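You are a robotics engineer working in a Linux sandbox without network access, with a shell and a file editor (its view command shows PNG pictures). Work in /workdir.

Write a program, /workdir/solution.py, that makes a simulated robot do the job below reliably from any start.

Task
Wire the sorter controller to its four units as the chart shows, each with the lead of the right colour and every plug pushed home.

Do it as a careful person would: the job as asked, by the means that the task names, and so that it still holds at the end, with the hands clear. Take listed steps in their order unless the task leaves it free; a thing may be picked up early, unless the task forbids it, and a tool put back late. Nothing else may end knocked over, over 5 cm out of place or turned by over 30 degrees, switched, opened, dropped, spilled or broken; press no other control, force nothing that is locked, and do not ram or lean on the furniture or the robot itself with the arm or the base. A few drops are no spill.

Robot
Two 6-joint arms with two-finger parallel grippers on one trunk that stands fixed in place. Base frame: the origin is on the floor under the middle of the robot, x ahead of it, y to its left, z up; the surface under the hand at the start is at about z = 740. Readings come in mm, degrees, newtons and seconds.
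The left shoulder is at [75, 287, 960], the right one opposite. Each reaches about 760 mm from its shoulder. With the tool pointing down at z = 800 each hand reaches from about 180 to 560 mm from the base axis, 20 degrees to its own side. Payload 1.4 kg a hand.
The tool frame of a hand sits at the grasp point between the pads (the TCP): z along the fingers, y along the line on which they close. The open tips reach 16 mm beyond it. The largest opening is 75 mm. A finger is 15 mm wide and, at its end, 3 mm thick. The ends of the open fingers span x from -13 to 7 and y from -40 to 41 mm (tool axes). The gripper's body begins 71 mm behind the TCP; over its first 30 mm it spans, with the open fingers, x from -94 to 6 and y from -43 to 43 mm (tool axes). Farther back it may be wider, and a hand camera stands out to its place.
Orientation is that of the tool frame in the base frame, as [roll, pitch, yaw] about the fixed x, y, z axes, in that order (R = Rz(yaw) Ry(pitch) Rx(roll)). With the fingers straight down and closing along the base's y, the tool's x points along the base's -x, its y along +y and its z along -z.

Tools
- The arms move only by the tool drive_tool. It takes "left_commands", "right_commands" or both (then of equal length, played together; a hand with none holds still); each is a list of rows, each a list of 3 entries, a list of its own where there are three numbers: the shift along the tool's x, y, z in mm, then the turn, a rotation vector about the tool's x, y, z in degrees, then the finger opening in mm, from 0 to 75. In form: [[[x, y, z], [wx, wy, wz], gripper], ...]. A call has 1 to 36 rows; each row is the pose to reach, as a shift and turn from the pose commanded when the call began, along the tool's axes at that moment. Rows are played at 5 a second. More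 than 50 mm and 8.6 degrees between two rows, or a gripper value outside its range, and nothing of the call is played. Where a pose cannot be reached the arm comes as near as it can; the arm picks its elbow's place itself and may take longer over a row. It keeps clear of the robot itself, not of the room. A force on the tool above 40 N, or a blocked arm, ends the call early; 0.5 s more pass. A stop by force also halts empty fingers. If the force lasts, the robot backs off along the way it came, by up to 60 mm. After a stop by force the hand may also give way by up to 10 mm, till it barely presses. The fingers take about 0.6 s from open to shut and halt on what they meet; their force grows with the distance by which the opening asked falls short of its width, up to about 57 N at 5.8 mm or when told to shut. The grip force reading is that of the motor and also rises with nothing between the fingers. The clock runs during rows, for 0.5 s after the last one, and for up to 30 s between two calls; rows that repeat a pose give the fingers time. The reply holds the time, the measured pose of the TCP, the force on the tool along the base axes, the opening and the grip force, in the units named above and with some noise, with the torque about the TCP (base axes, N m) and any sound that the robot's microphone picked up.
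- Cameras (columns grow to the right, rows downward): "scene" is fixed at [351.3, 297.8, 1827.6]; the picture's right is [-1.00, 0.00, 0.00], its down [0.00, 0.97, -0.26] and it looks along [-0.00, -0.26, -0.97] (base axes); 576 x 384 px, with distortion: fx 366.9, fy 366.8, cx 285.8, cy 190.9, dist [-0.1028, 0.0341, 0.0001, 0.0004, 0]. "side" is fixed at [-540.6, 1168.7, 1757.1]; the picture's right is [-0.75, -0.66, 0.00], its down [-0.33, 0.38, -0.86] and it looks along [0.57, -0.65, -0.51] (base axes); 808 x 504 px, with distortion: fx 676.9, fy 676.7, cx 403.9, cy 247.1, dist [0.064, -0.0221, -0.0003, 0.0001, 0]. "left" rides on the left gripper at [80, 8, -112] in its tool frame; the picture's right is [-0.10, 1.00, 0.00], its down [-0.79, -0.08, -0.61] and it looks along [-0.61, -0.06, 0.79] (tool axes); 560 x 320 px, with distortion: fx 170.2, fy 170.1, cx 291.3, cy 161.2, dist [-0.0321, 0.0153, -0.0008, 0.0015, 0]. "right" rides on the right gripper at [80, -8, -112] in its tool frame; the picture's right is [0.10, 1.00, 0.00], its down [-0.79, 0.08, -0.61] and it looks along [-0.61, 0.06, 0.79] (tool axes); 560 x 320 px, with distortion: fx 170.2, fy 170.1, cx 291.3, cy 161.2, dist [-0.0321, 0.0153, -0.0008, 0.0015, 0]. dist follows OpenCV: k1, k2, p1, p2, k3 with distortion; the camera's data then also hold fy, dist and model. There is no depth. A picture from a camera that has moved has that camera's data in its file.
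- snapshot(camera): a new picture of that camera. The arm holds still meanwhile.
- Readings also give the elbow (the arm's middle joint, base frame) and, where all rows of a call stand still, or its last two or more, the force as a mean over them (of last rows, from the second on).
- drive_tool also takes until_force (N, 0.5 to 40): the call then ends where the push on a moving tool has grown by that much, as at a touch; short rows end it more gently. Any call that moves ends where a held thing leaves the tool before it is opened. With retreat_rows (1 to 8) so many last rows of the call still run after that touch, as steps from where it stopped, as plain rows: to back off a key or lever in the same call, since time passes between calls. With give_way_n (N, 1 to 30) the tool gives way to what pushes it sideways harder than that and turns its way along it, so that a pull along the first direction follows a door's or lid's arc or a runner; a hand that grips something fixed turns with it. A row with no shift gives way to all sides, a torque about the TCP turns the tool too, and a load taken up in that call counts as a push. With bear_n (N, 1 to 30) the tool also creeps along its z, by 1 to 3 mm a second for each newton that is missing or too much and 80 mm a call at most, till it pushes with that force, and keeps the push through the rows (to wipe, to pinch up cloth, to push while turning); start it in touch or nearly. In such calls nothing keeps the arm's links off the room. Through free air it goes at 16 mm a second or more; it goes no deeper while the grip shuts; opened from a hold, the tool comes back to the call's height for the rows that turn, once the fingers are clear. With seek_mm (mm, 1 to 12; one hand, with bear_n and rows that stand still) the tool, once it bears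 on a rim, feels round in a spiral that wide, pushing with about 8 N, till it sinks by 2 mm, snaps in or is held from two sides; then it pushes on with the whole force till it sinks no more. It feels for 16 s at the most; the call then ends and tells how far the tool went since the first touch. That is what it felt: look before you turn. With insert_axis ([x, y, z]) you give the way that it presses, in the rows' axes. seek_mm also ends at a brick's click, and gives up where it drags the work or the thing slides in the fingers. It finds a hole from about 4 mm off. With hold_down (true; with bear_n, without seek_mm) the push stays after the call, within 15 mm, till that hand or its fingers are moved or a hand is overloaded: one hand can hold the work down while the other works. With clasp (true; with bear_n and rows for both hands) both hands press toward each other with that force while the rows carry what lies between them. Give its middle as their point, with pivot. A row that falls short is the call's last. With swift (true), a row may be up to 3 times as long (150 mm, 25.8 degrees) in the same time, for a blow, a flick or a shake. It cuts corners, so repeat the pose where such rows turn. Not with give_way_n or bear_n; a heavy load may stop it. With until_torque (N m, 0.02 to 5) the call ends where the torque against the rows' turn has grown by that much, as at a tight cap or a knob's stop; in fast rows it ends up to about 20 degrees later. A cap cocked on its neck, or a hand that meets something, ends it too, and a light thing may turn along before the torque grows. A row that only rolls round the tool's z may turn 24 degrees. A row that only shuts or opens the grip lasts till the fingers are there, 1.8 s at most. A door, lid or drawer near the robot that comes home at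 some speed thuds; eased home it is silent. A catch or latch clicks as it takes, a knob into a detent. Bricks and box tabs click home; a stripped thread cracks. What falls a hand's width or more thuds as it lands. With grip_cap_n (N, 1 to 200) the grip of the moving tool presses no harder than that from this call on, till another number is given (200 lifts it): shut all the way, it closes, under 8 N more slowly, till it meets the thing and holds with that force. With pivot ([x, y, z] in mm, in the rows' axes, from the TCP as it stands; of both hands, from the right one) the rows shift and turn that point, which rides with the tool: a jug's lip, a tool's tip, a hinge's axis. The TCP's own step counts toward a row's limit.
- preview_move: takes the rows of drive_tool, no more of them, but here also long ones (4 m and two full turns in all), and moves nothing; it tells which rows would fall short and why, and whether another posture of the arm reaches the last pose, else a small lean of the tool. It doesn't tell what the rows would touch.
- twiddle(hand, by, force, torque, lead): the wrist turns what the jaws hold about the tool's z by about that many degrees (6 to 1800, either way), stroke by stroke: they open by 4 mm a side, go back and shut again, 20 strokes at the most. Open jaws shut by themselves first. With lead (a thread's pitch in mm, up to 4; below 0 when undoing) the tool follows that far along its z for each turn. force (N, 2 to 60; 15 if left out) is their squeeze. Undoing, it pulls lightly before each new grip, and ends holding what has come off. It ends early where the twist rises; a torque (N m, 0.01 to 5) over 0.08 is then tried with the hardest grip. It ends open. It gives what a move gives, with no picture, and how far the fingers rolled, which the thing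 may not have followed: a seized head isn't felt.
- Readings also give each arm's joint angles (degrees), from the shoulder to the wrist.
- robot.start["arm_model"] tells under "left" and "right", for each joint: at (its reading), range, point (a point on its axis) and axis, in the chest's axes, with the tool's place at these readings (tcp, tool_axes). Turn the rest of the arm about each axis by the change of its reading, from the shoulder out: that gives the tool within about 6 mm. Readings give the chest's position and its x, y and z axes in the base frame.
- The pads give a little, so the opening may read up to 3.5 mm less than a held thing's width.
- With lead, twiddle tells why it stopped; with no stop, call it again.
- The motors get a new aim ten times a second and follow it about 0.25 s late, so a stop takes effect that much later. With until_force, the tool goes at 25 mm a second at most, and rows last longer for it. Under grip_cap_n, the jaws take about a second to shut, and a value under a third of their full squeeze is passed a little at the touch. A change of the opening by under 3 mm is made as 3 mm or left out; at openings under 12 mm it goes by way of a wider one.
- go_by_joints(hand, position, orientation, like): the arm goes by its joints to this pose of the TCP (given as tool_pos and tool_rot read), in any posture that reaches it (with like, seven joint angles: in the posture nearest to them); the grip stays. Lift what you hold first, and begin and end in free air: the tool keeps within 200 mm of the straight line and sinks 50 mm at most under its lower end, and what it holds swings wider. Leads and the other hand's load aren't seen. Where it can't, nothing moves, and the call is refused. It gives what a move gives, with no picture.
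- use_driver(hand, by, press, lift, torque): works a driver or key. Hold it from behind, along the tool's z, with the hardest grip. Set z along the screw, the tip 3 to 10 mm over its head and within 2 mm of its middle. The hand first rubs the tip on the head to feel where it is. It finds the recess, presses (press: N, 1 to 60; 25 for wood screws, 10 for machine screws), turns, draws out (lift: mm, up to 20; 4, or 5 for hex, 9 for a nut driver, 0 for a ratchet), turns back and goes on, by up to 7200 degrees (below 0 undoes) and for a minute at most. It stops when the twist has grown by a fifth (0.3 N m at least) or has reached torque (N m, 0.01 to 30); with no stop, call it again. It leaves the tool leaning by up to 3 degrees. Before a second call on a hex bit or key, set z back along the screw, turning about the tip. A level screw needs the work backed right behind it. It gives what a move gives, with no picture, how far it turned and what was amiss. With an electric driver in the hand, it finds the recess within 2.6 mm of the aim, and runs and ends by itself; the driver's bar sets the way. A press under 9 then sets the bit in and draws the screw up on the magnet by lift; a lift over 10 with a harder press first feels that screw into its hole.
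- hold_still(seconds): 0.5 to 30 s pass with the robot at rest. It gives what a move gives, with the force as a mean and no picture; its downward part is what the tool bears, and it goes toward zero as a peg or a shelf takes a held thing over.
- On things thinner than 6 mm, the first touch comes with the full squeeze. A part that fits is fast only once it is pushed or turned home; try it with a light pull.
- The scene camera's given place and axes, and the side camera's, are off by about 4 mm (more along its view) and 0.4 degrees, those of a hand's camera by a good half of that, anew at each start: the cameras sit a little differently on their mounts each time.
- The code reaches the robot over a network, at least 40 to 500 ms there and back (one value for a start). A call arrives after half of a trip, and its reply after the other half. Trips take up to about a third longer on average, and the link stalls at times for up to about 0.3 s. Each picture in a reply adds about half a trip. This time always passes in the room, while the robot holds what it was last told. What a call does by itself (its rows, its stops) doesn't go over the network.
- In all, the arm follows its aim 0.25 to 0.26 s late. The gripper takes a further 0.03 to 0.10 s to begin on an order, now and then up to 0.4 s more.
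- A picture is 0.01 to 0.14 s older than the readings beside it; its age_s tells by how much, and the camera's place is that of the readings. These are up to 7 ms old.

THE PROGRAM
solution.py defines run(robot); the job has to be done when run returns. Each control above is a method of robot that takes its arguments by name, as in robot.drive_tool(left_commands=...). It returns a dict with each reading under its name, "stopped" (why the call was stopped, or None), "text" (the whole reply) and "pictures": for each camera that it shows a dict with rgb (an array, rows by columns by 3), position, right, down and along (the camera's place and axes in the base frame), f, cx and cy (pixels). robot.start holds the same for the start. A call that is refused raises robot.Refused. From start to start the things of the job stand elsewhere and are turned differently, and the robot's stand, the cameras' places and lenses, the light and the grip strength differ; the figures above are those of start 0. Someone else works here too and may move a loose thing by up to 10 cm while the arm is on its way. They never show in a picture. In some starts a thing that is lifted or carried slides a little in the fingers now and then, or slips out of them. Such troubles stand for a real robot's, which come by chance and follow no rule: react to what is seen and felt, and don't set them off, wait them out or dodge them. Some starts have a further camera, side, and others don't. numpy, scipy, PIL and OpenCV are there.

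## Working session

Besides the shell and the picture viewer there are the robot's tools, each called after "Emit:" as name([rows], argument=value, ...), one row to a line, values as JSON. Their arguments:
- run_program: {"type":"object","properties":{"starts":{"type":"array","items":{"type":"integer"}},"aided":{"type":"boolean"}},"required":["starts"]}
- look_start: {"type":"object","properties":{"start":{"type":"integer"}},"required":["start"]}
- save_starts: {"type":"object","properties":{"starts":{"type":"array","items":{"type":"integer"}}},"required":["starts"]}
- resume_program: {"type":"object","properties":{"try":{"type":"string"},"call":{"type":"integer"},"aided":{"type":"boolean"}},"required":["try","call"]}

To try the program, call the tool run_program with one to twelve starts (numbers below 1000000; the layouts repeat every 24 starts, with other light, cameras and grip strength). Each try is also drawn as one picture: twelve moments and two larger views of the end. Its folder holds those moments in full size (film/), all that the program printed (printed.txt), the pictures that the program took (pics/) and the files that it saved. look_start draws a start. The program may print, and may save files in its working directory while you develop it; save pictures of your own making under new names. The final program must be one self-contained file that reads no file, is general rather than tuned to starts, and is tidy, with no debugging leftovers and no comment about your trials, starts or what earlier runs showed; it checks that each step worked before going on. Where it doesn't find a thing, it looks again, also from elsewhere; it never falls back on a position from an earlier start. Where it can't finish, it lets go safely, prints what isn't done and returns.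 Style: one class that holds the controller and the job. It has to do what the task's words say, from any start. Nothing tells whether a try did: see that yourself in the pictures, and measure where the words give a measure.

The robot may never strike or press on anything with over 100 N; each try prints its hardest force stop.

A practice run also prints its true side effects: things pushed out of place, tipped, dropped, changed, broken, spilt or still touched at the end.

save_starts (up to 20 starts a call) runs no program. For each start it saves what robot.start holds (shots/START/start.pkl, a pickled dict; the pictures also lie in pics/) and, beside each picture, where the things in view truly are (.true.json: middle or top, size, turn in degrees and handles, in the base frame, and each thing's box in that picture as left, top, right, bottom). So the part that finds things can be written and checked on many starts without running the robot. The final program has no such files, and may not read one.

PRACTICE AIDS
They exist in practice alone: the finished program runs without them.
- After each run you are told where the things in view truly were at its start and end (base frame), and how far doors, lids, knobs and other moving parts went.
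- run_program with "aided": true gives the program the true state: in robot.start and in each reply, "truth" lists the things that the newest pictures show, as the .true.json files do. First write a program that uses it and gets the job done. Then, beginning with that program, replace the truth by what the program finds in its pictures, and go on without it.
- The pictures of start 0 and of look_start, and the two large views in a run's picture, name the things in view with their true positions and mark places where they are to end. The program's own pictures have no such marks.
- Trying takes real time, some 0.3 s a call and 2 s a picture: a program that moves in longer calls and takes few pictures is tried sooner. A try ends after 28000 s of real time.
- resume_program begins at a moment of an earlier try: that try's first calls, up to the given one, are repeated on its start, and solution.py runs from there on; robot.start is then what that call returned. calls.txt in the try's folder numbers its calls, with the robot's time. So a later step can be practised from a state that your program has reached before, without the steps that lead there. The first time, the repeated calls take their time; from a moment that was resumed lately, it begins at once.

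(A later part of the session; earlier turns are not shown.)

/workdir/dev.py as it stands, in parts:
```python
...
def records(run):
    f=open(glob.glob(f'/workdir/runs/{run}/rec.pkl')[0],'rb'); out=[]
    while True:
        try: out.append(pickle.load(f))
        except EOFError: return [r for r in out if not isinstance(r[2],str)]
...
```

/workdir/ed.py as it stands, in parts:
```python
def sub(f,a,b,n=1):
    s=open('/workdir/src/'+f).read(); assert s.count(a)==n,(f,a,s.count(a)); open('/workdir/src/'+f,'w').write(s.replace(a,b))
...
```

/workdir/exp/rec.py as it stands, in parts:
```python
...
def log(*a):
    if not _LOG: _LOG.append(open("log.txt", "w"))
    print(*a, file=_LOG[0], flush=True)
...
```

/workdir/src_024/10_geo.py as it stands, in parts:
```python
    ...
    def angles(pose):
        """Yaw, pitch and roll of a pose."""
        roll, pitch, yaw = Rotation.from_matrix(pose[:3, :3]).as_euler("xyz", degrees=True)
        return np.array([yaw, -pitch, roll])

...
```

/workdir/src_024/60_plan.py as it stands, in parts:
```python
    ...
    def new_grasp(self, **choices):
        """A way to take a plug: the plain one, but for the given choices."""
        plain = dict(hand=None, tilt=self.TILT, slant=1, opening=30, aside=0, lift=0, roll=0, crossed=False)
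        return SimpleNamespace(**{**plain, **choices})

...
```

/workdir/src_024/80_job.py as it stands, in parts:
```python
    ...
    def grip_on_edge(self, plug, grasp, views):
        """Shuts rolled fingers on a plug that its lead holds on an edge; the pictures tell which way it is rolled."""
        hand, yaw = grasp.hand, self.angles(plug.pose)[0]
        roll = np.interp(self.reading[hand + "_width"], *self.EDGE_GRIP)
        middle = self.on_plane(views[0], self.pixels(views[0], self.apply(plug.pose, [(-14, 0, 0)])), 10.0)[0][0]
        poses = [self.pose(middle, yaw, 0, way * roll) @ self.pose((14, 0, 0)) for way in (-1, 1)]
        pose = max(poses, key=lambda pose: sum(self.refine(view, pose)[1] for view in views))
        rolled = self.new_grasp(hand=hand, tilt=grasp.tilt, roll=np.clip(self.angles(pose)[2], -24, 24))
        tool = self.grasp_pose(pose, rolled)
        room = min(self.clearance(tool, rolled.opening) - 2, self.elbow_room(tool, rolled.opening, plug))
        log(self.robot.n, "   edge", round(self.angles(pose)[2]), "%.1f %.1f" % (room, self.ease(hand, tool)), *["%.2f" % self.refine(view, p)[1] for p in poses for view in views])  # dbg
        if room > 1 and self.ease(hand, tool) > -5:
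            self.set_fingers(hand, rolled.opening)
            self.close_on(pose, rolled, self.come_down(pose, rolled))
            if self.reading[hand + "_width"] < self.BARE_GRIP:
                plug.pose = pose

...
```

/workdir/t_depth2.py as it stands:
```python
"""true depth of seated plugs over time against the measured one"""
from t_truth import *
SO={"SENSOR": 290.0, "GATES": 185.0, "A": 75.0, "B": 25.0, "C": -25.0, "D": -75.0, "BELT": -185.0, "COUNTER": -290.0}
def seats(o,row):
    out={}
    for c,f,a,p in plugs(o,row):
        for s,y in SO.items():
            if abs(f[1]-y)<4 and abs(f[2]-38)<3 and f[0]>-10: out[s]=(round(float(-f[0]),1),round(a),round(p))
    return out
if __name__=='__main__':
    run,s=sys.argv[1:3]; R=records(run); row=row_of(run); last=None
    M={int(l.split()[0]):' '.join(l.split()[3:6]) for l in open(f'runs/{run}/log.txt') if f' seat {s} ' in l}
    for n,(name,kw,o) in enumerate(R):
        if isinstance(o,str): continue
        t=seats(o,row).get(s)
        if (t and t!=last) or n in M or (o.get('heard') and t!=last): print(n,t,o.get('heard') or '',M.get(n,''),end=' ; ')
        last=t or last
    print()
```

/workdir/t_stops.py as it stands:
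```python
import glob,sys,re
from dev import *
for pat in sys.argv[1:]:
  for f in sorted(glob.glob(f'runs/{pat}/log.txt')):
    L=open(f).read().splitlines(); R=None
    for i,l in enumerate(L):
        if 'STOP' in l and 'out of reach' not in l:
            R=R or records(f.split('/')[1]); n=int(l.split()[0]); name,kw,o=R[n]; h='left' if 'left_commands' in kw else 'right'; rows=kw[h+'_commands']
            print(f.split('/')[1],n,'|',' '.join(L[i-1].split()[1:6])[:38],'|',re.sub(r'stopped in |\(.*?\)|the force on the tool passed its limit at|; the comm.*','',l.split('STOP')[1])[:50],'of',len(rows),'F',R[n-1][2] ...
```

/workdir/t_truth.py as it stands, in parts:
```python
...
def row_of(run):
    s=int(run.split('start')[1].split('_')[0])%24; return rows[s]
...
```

```bash
cd /workdir && cat src/60_plan.py src/70_find.py
```

```text
    # ------------------------------------------------------------------ room and reach

    def socket_pose(self, socket, x=0.0, y=0.0, z=0.0):
        return self.pose((x, self.SOCKETS[socket] + y, self.SOCKET_Z + z))

    def hand_points(self, opening):
        """Points on the fingers, the gripper's body and the camera, in the tool frame."""
        shares = np.linspace(0, 0.5, 5)[:, None, None, None]
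        finger = (self.FINGER[:, None] * shares + self.FINGER * (1 - shares)).reshape(-1, 3) + (0, opening / 2, 0)
        blocks = [self.grid(*np.linspace(low, high, 7).T) for low, high in self.HAND_BLOCKS]
        return np.vstack([finger, finger * (1, -1, 1), *blocks])

    @staticmethod
    def distance(points, solids):
        """How near the points come to any of the solids; below zero if inside."""
        return min(np.maximum(low - points, points - high).max(1).min() for low, high in solids)

    def clearance(self, pose, opening):
        """How far the hand keeps from the boxes, the seated plugs and the other things on the bench."""
        seated = [((-50, self.SOCKETS[socket] - 8, 30), (0, self.SOCKETS[socket] + 8, 45)) for socket in self.seated]
        return self.distance(self.apply(pose, self.hand_points(opening)), [*self.row_solids(), *seated, *self.KEEP_OUT])

    def neighbours(self, plug):
        return [other for plugs in self.loose.values() for other in plugs if other is not plug]

    def elbow_room(self, pose, opening, plug):
        """How far the hand keeps from the loose plugs but this one."""
        points = self.apply(pose, self.hand_points(opening))
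        solids = [self.body_solid(), ((-42, -4, -7), (12, 4, 4))]
        return min([50.0] + [self.distance(self.apply(np.linalg.inv(other.pose), points), solids)
                             for other in self.neighbours(plug)])

    def ease(self, hand, pose):
        """How easily a hand takes a pose; below zero if it is out of reach."""
        aim, limits = self.as_read(hand, pose), self.arms[hand].limits
        joints, miss = self.solve_joints(hand, aim)
        if miss > 1 or np.minimum(joints - limits[:, 0], limits[:, 1] - joints).min() < 5:
            return -50.0
        points = self.apply(aim, self.hand_points(0))
        margin = np.maximum(points[:, 0] - self.ROBOT_FRONT[0], points[:, 2] - self.ROBOT_FRONT[1]).min()
        return min(joints[2] - 35, 3 * (168 - joints[2]), 100.0 if margin > 0 else margin)

    def best_hand(self, *poses):
        """The hand that takes all the poses most easily, and how easily; the one at work is preferred."""
        eases = {hand: min(self.ease(hand, pose) for pose in poses) for hand in self.HANDS}
        hand = max(eases, key=lambda hand: eases[hand] + 12 * (eases[hand] > 12 and not self.arms[hand].parked))
        return hand, eases[hand]

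    def seat_pose(self, socket):
        """The tool's pose with a plug pushed home."""
        return self.hand_pose(self.apply(self.socket_pose(socket), self.GRIP))

    def new_grasp(self, **choices):
        """A way to take a plug: the plain one, but for the given choices."""
        plain = dict(hand=None, tilt=self.TILT, slant=1, opening=30, aside=0, lift=0, roll=0, crossed=False)
        return SimpleNamespace(**{**plain, **choices})

    def grasp_pose(self, pose, grasp, back=0.0, up=0.0):
        """The tool's pose at the grip on a plug in that pose, or so far back and up from it."""
        yaw, pitch, _ = self.angles(pose)
        x, y, z = self.apply(pose, self.GRIP)
        lowest = 0.5 + grasp.opening / 2 * abs(np.sin(np.radians(grasp.roll)))
        tip = self.apply(self.pose((x, y, max(z, lowest)), yaw), (-back, grasp.aside, up + grasp.lift))
        return self.hand_pose(tip, yaw, grasp.tilt + np.clip(pitch, -14, 5), grasp.roll)

    def grasp_path(self, pose, grasp):
        return [self.grasp_pose(pose, grasp, back * grasp.slant, up) for back, up in (*self.APPROACH, (0, 0))]

    def plan_grasp(self, plug, socket):
        """The hand, its stance and its opening for a plug, or None if the fingers cannot get at it."""
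        for tilt, slant in self.STANCES:
            grasp = self.new_grasp(tilt=tilt, slant=slant, crossed=self.crossed(plug) > 0.07)
            if self.fit_fingers(plug, grasp):
                path = self.grasp_path(plug.pose, grasp)
                for poses in ([path[0], path[3], self.seat_pose(socket)], path[::3]):
                    grasp.hand, ease = self.best_hand(*poses)
                    if min(ease, self.ease(grasp.hand, path[1])) >= 0:
                        return grasp
        return None

    def fit_fingers(self, plug, grasp):
        """Sets a grasp's opening, shift and roll to suit the room round a plug; tells whether any do."""
        for rolls in ((0,), (-12, 12)):
            options = []
            for grasp.roll in rolls:
                for grasp.opening, grasp.aside in ((34, 0), (30, 0), (30, 2), (30, -2), (26, 0), (26, 2), (26, -2)):
                    path = self.grasp_path(plug.pose, grasp)[1:]
                    if all(self.clearance(pose, grasp.opening) > 4 for pose in path[::-1]):
                        play = grasp.opening / 2 - 8 - abs(grasp.aside)
                        room = min(self.elbow_room(path[-1], grasp.opening, plug), play)
                        options.append((room, grasp.opening, grasp.aside, grasp.roll))
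            if options and max(options)[0] > 1.5:
                _, grasp.opening, grasp.aside, grasp.roll = max(options)
                return True
        return False

    def suits(self, hand, grip, socket):
        """Whether the hand can push a plug home as it holds it; a flat pin does not enter on its side."""
        pose = self.socket_pose(socket) @ np.linalg.inv(grip)
        low = self.apply(pose, self.hand_points(15))[:, 2].min()
        log(self.robot.n, "   suits", f1((self.clearance(pose, 15), low, self.ease(hand, pose))))  # dbg
        held = self.holds_plug(hand) and (self.colour_of(socket) in self.ROUND or self.reading[hand + "_width"] > 14)
        return held and self.clearance(pose, 15) > 2 and low > 20 and self.ease(hand, pose) > -5

    # ------------------------------------------------------------------ order of work

    def colour_of(self, socket):
        return next(colour for colour, sockets in self.CHART.items() if socket in sockets)

    def empty_sockets(self, colour):
        return [socket for socket in self.CHART[colour] if socket not in self.seated]

    def plug_for(self, socket):
        """The loose plug that belongs in a socket, as it was last seen, or None."""
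        colour = self.colour_of(socket)
        plugs, (inner, outer) = self.loose[colour], self.CHART[colour]
        side = np.sign(self.SOCKETS[outer])
        plugs = sorted(plugs, key=lambda plug: side * plug.pose[1, 3])
        if len(plugs) == 1 and len(self.empty_sockets(colour)) == 2:
            return plugs[0] if (side * plugs[0].pose[1, 3] > 215) == (socket == outer) else None
        return plugs[0 if socket == inner else -1] if plugs else None

    def lane_gap(self, socket, pose):
        """How far the grip on a plug in that pose is from the lead that hangs from a socket."""
        x, y, _ = self.apply(pose, self.GRIP)
        return np.hypot(min(x + 85, 0), y - self.SOCKETS[socket])

    def covers(self, socket, pose):
        """How much the lead from a socket would be in the way of a plug in that pose.

        Where it hangs in the air this goes up to 1; where it sags toward its other end, to 0.3.
        """
        toward = sum(self.SOCKETS[end] - self.SOCKETS[socket] for end in self.CHART[self.colour_of(socket)])
        aside = np.linspace(0, min(abs(toward), 200), 50)
        course = np.c_[-np.interp(aside, *self.SAG), self.SOCKETS[socket] + np.sign(toward) * aside]
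        gap = np.linalg.norm(course - self.apply(pose, self.GRIP)[:2], axis=1).min()
        return max(np.clip((44 - self.lane_gap(socket, pose)) / 24, 0, 1), np.clip((36 - gap) / 60, 0, 0.3))

    def crossed(self, plug):
        """The share of a plug's length along which other leads show on both its sides."""
        sides = [self.apply(plug.pose, self.grid(np.arange(-30, 21, 2.0), [y], [5])) for y in (-12, 12)]
        return min(self.sample(plug.view.others[plug.colour], self.pixels(plug.view, side)).mean() for side in sides)

    def strain(self, plug, socket, y):
        """What speaks against taking a plug there: it would tug at its other end, or drag that off the bench."""
        end = next(end for end in self.CHART[plug.colour] if end != socket)
        if end in self.seated:
            return 3 * max(0, abs(y - self.SOCKETS[end]) - 320)
        others = [other.pose[:2, 3] for other in self.loose[plug.colour] if other is not plug]
        own_x, own_y = plug.pose[:2, 3]
        return sum((0.3 if min(x, own_x) > -125 else 5) * max(0, abs(y - place) - abs(own_y - place) - 80)
                   for x, place in others)

    def free_spot(self, plug, socket, hand, tilt):
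        """A clear place for a plug that the hand reaches at that tilt, and from which it can go to its socket."""
        def cost(spot):
            x, y = spot[:2, 3]
            crowd = sum(max(0, 55 - np.hypot((x - other.pose[0, 3]) / 2, y - other.pose[1, 3]))
                        for other in self.neighbours(plug))
            lanes = sum(self.covers(other, spot) * (5 if other in self.seated else 1)
                        for other in self.SOCKETS if other != socket)
            ways = 0.15 * abs(y - self.SOCKETS[socket]) + 0.6 * abs(y - plug.pose[1, 3])
            again = sum(max(0, 50 - np.hypot(x - place[0], y - place[1])) for place in self.tried_at[socket])
            return 6 * crowd + 3 * again + 200 * lanes + self.strain(plug, socket, y) + ways - x

        spots = sorted(map(self.pose, self.grid((-28, -45, -65, -85), np.arange(-430, 431, 5.0), [7])), key=cost)
        for spot in spots[:120]:
            tip = self.apply(spot, self.GRIP)
            poses = [self.hand_pose(tip + (0, 0, up), 0, tilt) for up in (0, self.CARRY_HEIGHT)]
            reached = all(self.ease(hand, pose) > 0 for pose in poses)
            if reached and self.best_hand(self.hand_pose(tip), self.seat_pose(socket))[1] > 0:
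                return spot
        return spots[0]

    def cost(self, socket):
        """What speaks against filling a socket next.

        The controller's ends come first, for they lie close together and the other ends would
        shove them into each other; if it can be helped, no lead is hung or drawn over a loose plug.
        """
        plug, cost = self.plug_for(socket), 2.0 * self.failures[socket]
        if plug is None:
            return cost - 3
        inner, outer = self.CHART[plug.colour]
        if socket == outer:
            cost += 3 * (inner not in self.seated) + 4 * any(ends[0] not in self.seated for ends in self.CHART.values())
        low, high = sorted((plug.pose[1, 3], self.SOCKETS[socket]))
        for other in self.neighbours(plug):
            cost += 3 * self.covers(socket, other.pose) + 1.2 * (low < other.pose[1, 3] < high)
        cost += 8 * self.crossed(plug) + 30 * (self.waits_for.get(socket) in self.open_sockets())
        cost -= np.interp(plug.pose[0, 3], (-140, -90), (0.7, 0))
        cost -= 12 * (self.stranded(plug) and self.failures[socket] < 2)
        return cost + 0.4 * self.arms[self.HANDS[int(self.SOCKETS[socket] < 0)]].parked

    def stranded(self, plug):
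        """Whether a plug lies at the bench's edge or deep among the boxes, where later leads would cut it off."""
        x, y = plug.pose[:2, 3]
        return bool(x < -152 or x > (12 if abs(y) < 352 else 70))

    def open_sockets(self):
        return [socket for socket in self.SOCKETS
                if socket not in self.seated and self.failures[socket] < self.MOST_FAILURES]

    def in_lane(self, socket):
        """The other sockets whose loose plugs lie where this one's lead would hang."""
        plugs = {other: self.plug_for(other) for other in self.open_sockets() if other != socket}
        return [other for other, plug in plugs.items()
                if plug is not None and self.covers(socket, plug.pose) > 0.5 and self.shifts[other] < 3]

    def next_step(self):
        """The socket whose plug is next, and whether that goes in or only out of the way."""
        socket = min(self.open_sockets(), key=self.cost)
        plug = self.plug_for(socket)
        if plug is None:
            return socket, True
        urgent = self.stranded(plug)
        if self.in_lane(socket) and not urgent:
            socket, urgent = self.in_lane(socket)[0], True
        inner = self.CHART[self.colour_of(socket)][0]
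        early = urgent and socket != inner and inner in self.open_sockets() and self.shifts[socket] < 3
        return socket, not (early or self.in_lane(socket))
    # ------------------------------------------------------------------ searching

    def view_pose(self, x, y):
        """A pose from which the hand's camera has a good view of a place on the bench."""
        return self.hand_pose((np.clip(x - 85, -175, -45), np.clip(y, -430, 430), self.FREE_HEIGHT),
                              0, np.interp(x, (-170, -70), (18, 30)))

    def view_from(self, pose, hand=None):
        """Looks from a pose and notes the plugs that lie in view."""
        hand = hand or self.best_hand(pose)[0]
        self.travel(hand, pose, 75.0)
        view = self.look(hand)
        if view.placed:
            self.note_loose(view)
        log(self.robot.n, "view", hand, f1(self.tip(hand)), "%.2f" % view.match.agree, *["%s%s%.1f(%d,%d,%d,%d)" % (c[0], "*" * (p.view is view), p.score, *p.pose[:2, 3], *self.angles(p.pose)[:2]) for c in self.CHART for p in self.loose[c]])  # dbg
        return view

    def note_loose(self, view):
        """Brings the list of loose plugs up to date; what a far view shows counts for less."""
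        for colour, known in self.loose.items():
            wanted, fresh = len(self.empty_sockets(colour)), []
            for plug in self.find_plugs(view, colour) if wanted else ():
                if self.in_plain_view(view, plug.pose):
                    fresh.append(plug)
                elif all(self.apart(plug, other) > 35 for other in known):
                    plug.score -= 0.2
                    fresh.append(plug)
            for plug in known:
                plug.score -= 0.3 * self.in_plain_view(view, plug.pose)
            plugs = []
            for plug in sorted(fresh + known, key=lambda plug: -plug.score - 0.3 * (plug.view is view)):
                if plug.score > 1.2 and all(self.apart(plug, other) > (24 if plug.view is other.view else 110)
                                            for other in plugs):
                    plugs.append(plug)
            self.loose[colour] = plugs[:wanted]

    def in_plain_view(self, view, pose):
        """Whether a plug in that pose would show whole, near and away from the picture's rim."""
        ends = self.apply(pose, [(5, 0, 5), (-14, 0, 5), (-45, 0, 5)])
        seen = self.apply(np.linalg.inv(view.pose), ends[1])
        return bool(np.linalg.norm(seen) < 350 and self.unit(seen)[2] > 0.68
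                    and self.sample(view.free, self.pixels(view, ends)).min() > 0.9)

    def locate(self, socket):
        """The plug for a socket, just seen from near by; it is searched for if it is not where it was."""
        plug = self.plug_for(socket)
        expected = plug.pose[:2, 3] if plug else (-40, np.clip(1.6 * self.SOCKETS[socket], -400, 400))
        places, visited = sorted(self.SEARCH, key=lambda place: np.hypot(*np.subtract(place, expected)))[:10], []
        while places and len(visited) < 16:
            if plug is not None and not self.among(plug.pose[:2, 3], visited):
                aside = (0, 45, -45)[self.failures[socket] % 3]
                places = [plug.pose[:2, 3] + (0, aside), plug.pose[:2, 3] + (85, 0)] + places
            visited.append(places.pop(0))
            pose, grasp = self.view_pose(*visited[-1]), plug and self.plan_grasp(plug, socket)
            view = self.view_from(pose, grasp.hand if grasp and self.ease(grasp.hand, pose) > 0 else None)
            plug = self.plug_for(socket)
            if plug is not None and plug.view is view and self.among(plug.pose[:2, 3], visited):
                return plug
        return None

    @staticmethod
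    def among(place, places):
        return any(np.hypot(*np.subtract(place, other)) < 60 for other in places)

    def follow_plug(self, view, plug):
        """Updates a plug's pose from a close picture; tells whether it still seems to lie there.

        A picture from close behind tells the heading and the side well, but not the distance.
        """
        seen = [other for other in self.find_plugs(view, plug.colour, plug.pose[:2, 3], 45) if other.score > 1.4]
        fits = [self.refine(view, other.pose) for other in [plug] + seen[:1]]
        pose, agree = max(fits, key=lambda fit: fit[1] + 0.06 * (fit is fits[0]))
        log(self.robot.n, "   follow", "%.2f" % view.match.agree, *[f1(p[:3, 3]) + f1(self.angles(p)) + "%.2f" % a for p, a in fits], *["%.2f" % o.score for o in seen])  # dbg
        if agree < 0.67:
            tilted, better = max((self.refine(view, pose) for pose in self.attitudes(plug)),
                                 key=lambda fit: fit[1] + self.refine(plug.view, fit[0])[1])
            if better > max(0.7, agree + 0.15) and abs(self.angles(np.linalg.inv(plug.pose) @ tilted)[0]) > 12:
                log(self.robot.n, "   tilted", f1(tilted[:3, 3]), f1(self.angles(tilted)), "%.2f" % better)  # dbg
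                plug.pose = tilted
                return True
        if agree > 0.68 or (seen and self.apart(seen[0], plug) > 6):
            pose = pose if agree > 0.68 else seen[0].pose
            step = np.linalg.inv(plug.pose) @ pose
            (along, aside, _), turn = self.apply(step, (-14, 0, 0)) + (14, 0, 0), self.angles(step)[0]
            lies_still = abs(along) < 15 and abs(aside) < 6 and abs(turn) < 12
            plug.pose = plug.pose @ self.pose((-14, aside, 0), turn) @ self.pose((14, 0, 0)) if lies_still else pose
        return bool(seen) or agree > (0.3 if plug.colour == "white" else 0.5)

    def inspect(self, *places):
        """Looks down on the sockets round these places along the row and notes how far their plugs stand out."""
        views, seats = [], defaultdict(list)
        for y in places:
            pose = self.hand_pose((-50, y, self.FREE_HEIGHT), 0, 22)
            hand = self.best_hand(pose)[0]
            self.travel(hand, pose, 75.0)
            view = self.look(hand)
            if view.placed:
                views.append(view)
                for socket in [socket for socket, place in self.SOCKETS.items() if abs(place - y) < 100]:
                    seats[socket].append(self.measure_seat(view, socket))
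                    if socket in self.seated or seats[socket][-1][1] > 0.45: log(self.robot.n, "   seat", socket, "%.1f %.2f %.2f row %.2f" % (*seats[socket][-1], view.match.agree))  # dbg
        for socket in seats:
            self.note_seat(socket, *np.transpose(seats[socket]))
        for view in views:
            self.note_loose(view)

    def note_seat(self, socket, gaps, agrees, shares):
        """Brings the state of a socket up to date from one or more measures of it."""
        trusted = agrees > (0.55 if socket in self.seated else 0.68)
        if shares.max() < -0.5 or (shares.max() < 0.3 and agrees.max() < 0.42):
            self.seated.pop(socket, None)
        elif trusted.any():
            self.seated[socket] = gaps[trusted].mean()
        if self.seated.get(socket, np.inf) > (self.HOME if "pop" in self.heard else 5.5):
            self.latched.discard(socket)

    def measure_seat(self, view, socket):
        """How far a socket's plug stands out, how well its edges agree, and from -1 to 1 whether its colour shows."""
        prior = np.diag([0.005, 0.015, 0.03, 2, 0.5, 0.3]) ** 2
        guesses = [np.linalg.inv(view.pose) @ self.socket_pose(socket, -gap) for gap in (0, 3, 6, 9)]
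        fits = [self.fit(view, self.plug_edges, guess, prior, (2, 1.5)) for guess in guesses]
        found = max(fits, key=lambda fit: fit.agree + 0.03 * (fit is fits[0]))
        top = self.project(view, self.apply(found.pose, self.grid((-22, -14, -6), (-4, 0, 4), [7])))
        signs = self.evidence(view, self.colour_of(socket), (0, 0))[..., 0]
        return -(view.pose @ found.pose)[0, 3], found.agree, self.sample(signs, top).mean()

    def trace(self, plug):
        """The course of a plug's lead in the picture that showed it: x, y, heading and how well it shows."""
        view, step = plug.view, 6.0
        signs = np.where((view.unblocked > 0) & (view.boxes == 0), view.colours[plug.colour], 0.25)
        signs = cv2.GaussianBlur(np.float32(signs), (0, 0), 0.7)
        starts = self.grid(np.arange(-6, 7, 2.0), np.radians(np.arange(-20, 21, 10.0)))
        places = self.apply(plug.pose, [(-40, aside, 0) for aside in starts[:, 0]])[:, :2]
        paths = np.c_[places, np.radians(self.angles(plug.pose)[0]) + starts[:, 1], np.zeros(len(starts))][:, None]
        scores, bends = np.zeros(len(paths)), np.radians([-18, -9, -3, 3, 9, 18])
        for number in range(26):
            paths, scores = np.repeat(paths, len(bends), 0), (scores[:, None] - 2 * bends ** 2).ravel()
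            heading = paths[:, -1, 2] + np.resize(bends, len(paths))
            places = paths[:, -1, :2] - step * np.c_[np.cos(heading), np.sin(heading)]
            shown = self.sample(signs, self.pixels(view, np.c_[places, np.full(len(places), max(2.5, 6.0 - number))]))
            paths = np.concatenate([paths, np.c_[places, heading, shown][:, None]], axis=1)
            order = np.argsort(-(scores + shown))
            distinct = np.unique(np.round(paths[order, -1, :3] / (1.5, 1.5, 0.15)), axis=0, return_index=True)[1]
            kept = order[np.sort(distinct)[:80]]
            paths, scores = paths[kept], (scores + shown)[kept]
        course = paths[0, 1:]
        course[:, 2] = np.degrees(np.convolve(np.pad(course[:, 2], 1, "edge"), np.ones(3) / 3, "valid"))
        return course
```

```bash
cd /workdir && python3 t_depth2.py 051_start97 COUNTER | tail -30; cat mk.py sm.py t_tidy.py
```

```text
194 (-0.5, 0, 2) snap  ; 196 (0.5, 0, 1)   ; 199 (0.5, 0, 1)  -0.6 0.77 0.00 ; 222 (0.5, -1, 4)   ; 228 (0.5, -5, 4)   ; 229 (0.5, -4, 3)   ; 236 (0.5, -3, 2)   ; 238 (0.5, -3, 3)   ; 240 (0.5, -2, 3)   ; 244 (1.5, -2, -2)   ; 249 (1.5, -2, -1)   ; 255 (1.5, -2, -1)  -0.1 0.78 0.00 ; 257 (1.5, -2, -1)  -0.2 0.88 0.00 ; 259 (1.5, -2, -1)  -0.2 0.69 0.00 ; 293 (1.5, -2, -1)  -0.2 0.76 0.00 ; 295 (1.5, -2, -1)  -0.4 0.88 0.00 ; 
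"""build solution.py: no argument = final (debug lines stripped), else with the recorder and exp/ARG.py"""
import sys, dev
s=dev.source()
if len(sys.argv)>1:
    s+=open('exp/rec.py').read()+open(f'exp/{sys.argv[1]}.py').read()
else:
    s=''.join(l for l in s.splitlines(True) if not l.rstrip().endswith('# dbg'))+open('exp/final.py').read()
compile(s,'solution.py','exec'); open('solution.py','w').write(s); print(len(s.splitlines()),'lines')
"""short account of runs"""
import sys,re,glob,numpy as np
for pat in sys.argv[1:]:
  for f in sorted(glob.glob(f'runs/{pat}/log.txt')):
    out=[]
    for l in open(f):
        w=l.split()
        if '==' in l: out.append(f"\n {w[0]} {' '.join(w[2:-1]).replace('connect ','')}:")
        elif w[0]=='END' or 'Traceback' in l or 'Error' in l: out.append('\n'+l.strip())
        elif len(w)<2: pass
        elif w[1]=='pick':
            d=eval(l[l.index('{'):l.index('}')+1]); out.append(d['hand'][0]+(str([d[k] for k in('tilt','slant','opening','aside','roll')]).replace(' ','') if (d['tilt'],d['slant'],d['opening'],d['roll'])!=(38,1,34,0) else '')+('X' if d.get('crossed',float(w[-1])>.05) else '')+('' if not d.get('creep') else 'c' if d['creep']>0 else 'b'))
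        elif w[1]=='shut': out.append('w'+w[2])
        elif w[1]=='grip':
            p=float(re.findall(r'\[([^\]]*)\]',l)[1].split()[1])
            if abs(p)>4: out.append('pitch%d'%p)
        elif w[1]=='sweep': out.append('SWEEP'+('' if float(w[2])>1.5 else '-'))
        elif w[1]=='edge': out.append('EDGE'+w[2])
        elif w[1]=='feel': out.append('f')
        elif w[1]=='push': out.append('p'+w[2]+('r' if w[3] not in('0','0.0') and w[3][0]!='[' else '')+('!' if 'snap' in l else ''))
        elif w[1]=='STOP': out.append('STOP('+' '.join(w[2:])[:28]+')')
        elif w[1]=='heard' and 'snap' not in l: out.append('HEARD('+' '.join(w[2:])[:24]+')')
        elif w[1] in('haul','no'): out.append(' '.join(w[1:4]))
        elif w[1]=='pinch': out.append('pinch'+w[2])
        elif w[1]=='put': out.append('put'+','.join(w[3:5]).replace('.0',''))
        elif w[1]=='seat' and (float(w[3])>1.2 or float(w[4])<.5 or float(w[5])<-.1): out.append('seat'+','.join(w[2:6]))
    t=' '.join(out); t=re.sub(r'\n (\d+) (\w+): (\w)(\S*) w1[345]\.\d( f)+( p2\d)* p(\d+)! (?=\n)',r'\1\2\4 ok, ',t)
    print(f.split('/')[1],t)
import ast,re,collections
s=open('solution.py').read(); T=ast.parse(s)
for i,l in enumerate(s.splitlines(),1):
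    if len(l)>120: print('long',i,len(l),l.strip()[:70])
    if re.search(r'log\(|dbg|note\(|start \d|trial',l): print('left',i,l)
attrs=collections.Counter((n.attr,type(n.ctx).__name__) for n in ast.walk(T) if isinstance(n,ast.Attribute))
C=next(n for n in T.body if isinstance(n,ast.ClassDef))
for n in C.body:
    names=[n.name] if isinstance(n,ast.FunctionDef) else [t.id for t in n.targets] if isinstance(n,ast.Assign) else []
    for a in names:
        if not attrs[a,'Load']: print('unused',a)
    if isinstance(n,ast.FunctionDef):
        L={x.id for x in ast.walk(n) if isinstance(x,ast.Name) and isinstance(x.ctx,ast.Load)}
        S={x.id for x in ast.walk(n) if isinstance(x,ast.Name) and isinstance(x.ctx,ast.Store)}|{a.arg for a in n.args.args}
        if S-L-{'_','self'}: print('local',n.name,S-L-{'_','self'})
        if n.end_lineno-n.lineno>32: print('size',n.name,n.end_lineno-n.lineno)
for (a,c) in attrs:
    if c=='Store' and not attrs[a,'Load']: print('never read',a)
for n in ast.walk(T):
    if isinstance(n,ast.Call) and getattr(n.func,'id','')=='SimpleNamespace':
        for k in n.keywords:
            if k.arg and not attrs[k.arg,'Load']: print('field',k.arg)
```

```bash
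cd /workdir && cat t_depth2.py t_home.py; ls runs/051_start97; tail -30 runs/051_start97/printed.txt | cut -c1-400; sed -n '/^2[2-5][0-9]/p' runs/051_start97/log.txt | cut -c1-200
```

```text
"""true depth of seated plugs over time against the measured one"""
from t_truth import *
SO={"SENSOR": 290.0, "GATES": 185.0, "A": 75.0, "B": 25.0, "C": -25.0, "D": -75.0, "BELT": -185.0, "COUNTER": -290.0}
def seats(o,row):
    out={}
    for c,f,a,p in plugs(o,row):
        for s,y in SO.items():
            if abs(f[1]-y)<4 and abs(f[2]-38)<3 and f[0]>-10: out[s]=(round(float(-f[0]),1),round(a),round(p))
    return out
if __name__=='__main__':
    run,s=sys.argv[1:3]; R=records(run); row=row_of(run); last=None
    M={int(l.split()[0]):' '.join(l.split()[3:6]) for l in open(f'runs/{run}/log.txt') if f' seat {s} ' in l}
    for n,(name,kw,o) in enumerate(R):
        if isinstance(o,str): continue
        t=seats(o,row).get(s)
        if (t and t!=last) or n in M or (o.get('heard') and t!=last): print(n,t,o.get('heard') or '',M.get(n,''),end=' ; ')
        last=t or last
    print()
"""raw true x of each seated plug's middle over time, relative to the row"""
from dev import *
from t_truth import row_of
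import sys,collections
SO={"SENSOR": 290.0, "GATES": 185.0, "A": 75.0, "B": 25.0,"C": -25.0, "D": -75.0, "BELT": -185.0, "COUNTER": -290.0}
for run in sorted(os.path.basename(d) for p in sys.argv[1:] for d in glob.glob(f'runs/{p}')):
    R=records(run); row=row_of(run); H=collections.defaultdict(list)
    for n,(name,kw,o) in enumerate(R):
        if 'snap' in str(o.get('heard')): H['snap'].append(n)
        for t in o.get('truth',[]):
            if 'plug' in t['name']:
                c=np.array(t['centre'])-(row[0],row[1],740)
                for s,y in SO.items():
                    if abs(c[1]-y)<2.5 and c[2]>34 and c[0]>-17:
                        v=(c[0],t['yaw']+90,t['tilt']-90)
                        if not H[s] or H[s][-1][1]!=v: H[s].append((n,v))
    print(run,'snaps',H['snap'])
    for s in SO:
        print('  ',s,*['%d:%g(%g,%g)'%(n,*v) for n,v in H[s]][:22])
calls.txt
film
film.png
log.txt
notes.pkl
pics
printed.txt
rec.pkl
solution.py
All eight plugs are home.
221    follow 0.68 [-52.0 -234.6 7.0][33.0 -0.5 0.7]0.56 [-43.8 -229.6 6.9][31.9 -1.2 0.1]0.73 1.58
223    miss [8.1 -10.1 5.0] [-1.0, -1.5, 4.5]
225    miss [7.5 -10.1 4.7] [0.4, -2.3, 3.4]
227    miss [7.3 -10.4 4.7] [-0.3, -1.5, 2.6]
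228    shut 6.2 11.8
232 view right [-133.4 -193.5 109.0] 0.74 w*2.1(-28,-237,27,0)
232 == connect BELT 371.0
232 pick {'hand': 'right', 'tilt': 38, 'slant': 1, 'opening': 34, 'aside': 0, 'lift': 0, 'roll': -12, 'crossed': np.False_} 0.00
235    follow 0.68 [-27.3 -236.9 7.3][26.5 -2.0 0.0]0.81 [-26.8 -236.7 7.1][26.1 -2.1 0.6]0.83 2.02
237    follow 0.60 [-27.0 -237.0 7.6][26.3 -0.1 0.4]0.80 [-26.0 -236.5 7.4][26.3 0.6 0.5]0.80 1.54
239    miss [3.7 -2.9 2.3] [-2.1, -1.2, 2.0]
241    miss [0.7 -0.8 -0.4] [-1.9, 0.4, 2.4]
242    shut 14.8 55.8
243    grip [-0.2 -0.1 1.1] [0.1 0.7 0.0] 0.56 tip [-22.2 1.0 -7.5] row 0.64
243    suits [8.9 30.3 68.1]
245    grip [-0.4 -0.1 -0.0] [0.1 0.1 0.1] 0.63 tip [-21.8 1.4 -7.5] row 0.64
245    suits [8.4 30.3 67.5]
246    trim [1.1 -1.7 -1.2]
249    feel 0 [0.2 0.7 -0.7] [3.0 3.0 0.9]
250    heard snap
250    push 22 0 [10.5 0.7 0.8] {'snap'}
255    seat BELT -0.1 0.65 1.00 row 0.67
255    seat COUNTER -0.1 0.78 0.00 row 0.67
257    seat BELT 0.2 0.68 1.00 row 0.67
257    seat COUNTER -0.2 0.88 0.00 row 0.67
259    seat BELT -0.6 0.66 1.00 row 0.72
259    seat COUNTER -0.2 0.69 0.00 row 0.72
```

```bash
cd /workdir && cat > t_bias.py <<'EOF'
"""measured gap per socket against the rounded true x"""
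from dev import *
from t_truth import row_of
import sys,collections,pickle
SO={"SENSOR": 290.0, "GATES": 185.0, "A": 75.0, "B": 25.0,"C": -25.0, "D": -75.0, "BELT": -185.0, "COUNTER": -290.0}
D=collections.defaultdict(list); F=collections.defaultdict(collections.Counter)
for run in sorted(os.path.basename(d) for p in sys.argv[1:] for d in glob.glob(f'runs/{p}')):
    if not os.path.exists(f'runs/{run}/rec.pkl'): continue
    R=records(run); row=row_of(run); cur={}
    M=collections.defaultdict(list)
    for l in open(f'runs/{run}/log.txt'):
        w=l.split()
        if len(w)>4 and w[1]=='seat': M[int(w[0])].append((w[2],float(w[3]),float(w[4])))
    for n,(name,kw,o) in enumerate(R):
        if isinstance(o,str): continue
        for t in o.get('truth',[]):
            if 'plug' in t['name']:
                c=np.array(t['centre'])-(row[0],row[1],740)
                for s,y in SO.items():
                    if abs(c[1]-y)<2.5 and c[2]>34 and c[0]>-17: cur[s]=(c[0],t['yaw']+90,t['tilt']-90)
        for s,g,a in M.get(n,[]):
            if s in cur and a>.55: D[s,round(cur[s][0])].append(g)
    for s in cur: F[s][round(cur[s][0])]+=1
    odd={s:v for s,v in cur.items() if round(v[0])<(-8 if s in('B','C','SENSOR','COUNTER') else -10)}
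    if odd: print(run,odd)
for s in SO:
    print(s,dict(F[s]),*['%d: %.2f+-%.2f (%d)'%(k[1],np.mean(v),np.std(v),len(v)) for k,v in sorted(D.items(),reverse=True) if k[0]==s])
EOF
python3 t_bias.py '048*' '049*' '050*' '051*' 2>&1 | tail -30
```

```text
048_start72 {'GATES': (np.float64(-11.0), 1.0, -1)}
048_start82 {'A': (np.float64(-11.0), 2.0, 1)}
051_start97 {'COUNTER': (np.float64(-9.0), -2.0, -1)}
SENSOR {-8: 16, -7: 26} -7: -0.30+-0.28 (78) -8: -0.16+-0.45 (49) -9: 0.97+-0.25 (4) -10: 1.10+-0.60 (2) -12: 5.10+-0.00 (1) -13: 1.95+-2.65 (2) -14: -0.30+-0.00 (1)
GATES {-9: 39, -11: 1, -10: 2} -9: 0.03+-0.36 (118) -10: 0.59+-0.22 (12) -11: 1.08+-0.07 (5)
A {-9: 34, -10: 7, -11: 1} -9: 0.06+-0.48 (126) -10: 0.34+-0.33 (25)
B {-8: 32, -7: 10} -7: -0.34+-0.28 (54) -8: -0.06+-0.49 (157) -10: 1.60+-0.45 (6) -12: 3.60+-0.00 (1) -13: 5.10+-0.00 (1)
C {-8: 41, -7: 1} -7: -0.29+-0.27 (13) -8: 0.03+-0.24 (183) -10: 2.30+-0.00 (1) -12: 3.97+-0.52 (3)
D {-10: 29, -9: 13} -9: -0.06+-0.38 (44) -10: 0.29+-0.34 (104) -11: 1.30+-0.00 (1) -15: 3.70+-0.00 (1)
BELT {-10: 16, -9: 26} -9: -0.04+-0.50 (83) -10: 0.33+-0.34 (48) -14: 4.80+-0.00 (1) -15: 5.00+-1.20 (2)
COUNTER {-8: 40, -9: 1} -8: -0.05+-0.37 (161) -9: 0.26+-0.76 (7) -11: 2.57+-0.66 (3) -12: 4.62+-0.13 (4) -13: 5.17+-0.30 (4) -14: 7.00+-0.00 (1) -15: 7.90+-0.00 (1)
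```

```bash
cd /workdir && python3 - <<'EOF'
from ed import *
sub('80_job.py',"rolled = self.new_grasp(hand=hand, tilt=grasp.tilt, roll=np.clip(self.angles(pose)[2], -24, 24))","rolled = self.new_grasp(hand=hand, tilt=grasp.tilt, opening=24, roll=np.clip(self.angles(pose)[2], -20, 20))")
EOF
sed -n '/^\(7[0-9]\|8[0-9]\|9[0-9]\) /p' runs/051_start122/log.txt | cut -c1-220; python3 t_stops.py '051*' | cut -c1-250 | tail
```

```text
74    seat B -0.1 0.84 1.00 row 0.89
74    seat C 0.4 0.78 1.00 row 0.89
76 view right [-157.9 92.4 112.4] 0.93 w*1.9(-120,-25,11,0) w1.9(-27,-415,0,0) y2.0(-84,441,0,0) b2.0(-111,-334,-17,0) r*2.1(-71,94,1,0) r2.0(-77,385,2,0)
76 == connect D 115.2
76 pick {'hand': 'right', 'tilt': 38, 'slant': 1, 'opening': 34, 'aside': 0, 'lift': 0, 'roll': 0, 'crossed': np.False_} 0.00
79    follow 0.87 [-70.2 93.9 6.9][1.0 -0.5 -0.2]0.96 [-70.1 93.9 6.7][0.9 -0.9 0.1]0.94 2.00
81    follow 0.83 [-70.6 93.9 6.8][0.4 -0.3 -0.3]0.87 [-69.2 94.0 6.3][0.2 0.2 0.1]0.84 2.00
83    miss [0.3 1.1 1.9] [-1.3, -0.7, 1.3]
84    shut 15.0 50.9
85    grip [0.6 -0.2 1.7] [-0.1 -1.3 0.1] 0.76 tip [-19.6 0.0 -5.5] row 0.82
85    suits [7.5 32.3 83.5]
86    STOP stopped in row 8 (right hand): the held thing left the tool; the commanded pose is now the measured one
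91 view right [-164.7 99.1 113.7] 0.92 w*1.9(-121,-25,11,0) w1.9(-27,-415,0,0) y2.0(-84,441,0,0) b2.0(-111,-334,-17,0) r*2.1(-72,82,-1,0) r2.0(-77,385,2,0)
91 == connect D 133.1
91 pick {'hand': 'right', 'tilt': 38, 'slant': 1, 'opening': 34, 'aside': 0, 'lift': 0, 'roll': 0, 'crossed': np.False_} 0.00
94    follow 0.89 [-72.2 82.3 7.0][-1.2 -0.1 -0.3]0.92 [-71.9 82.3 7.0][-1.2 0.0 -0.4]0.92 2.02
96    follow 0.85 [-71.5 82.4 6.8][-1.4 -0.3 -0.3]0.87 [-70.8 82.4 6.6][-1.7 0.5 -0.3]0.82 1.90
98    miss [1.8 1.5 2.6] [-0.9, -0.5, 1.1]
051_start122 86 | suits [7.5 32.3 83.5] |  row 8 : the held thing left the tool of 19 F None [-0.8, -0.4, 0.4] | view right [-164.7 99.1
051_start97 30 | feel 0 [-1.1 0.2 -1.5] |  row 8 :  40 N  of 13 F [0.2, -2.3, -2.0] [0.2, -1.4, -3.0] | push 22 0 [5.0
051_start98 130 | miss [0.8 -0.4 0.7] [-0.6, |  row 1 :  40 N  of 3 F None [-1.1, 0.1, 0.1] | shut 14.7 51.3
```

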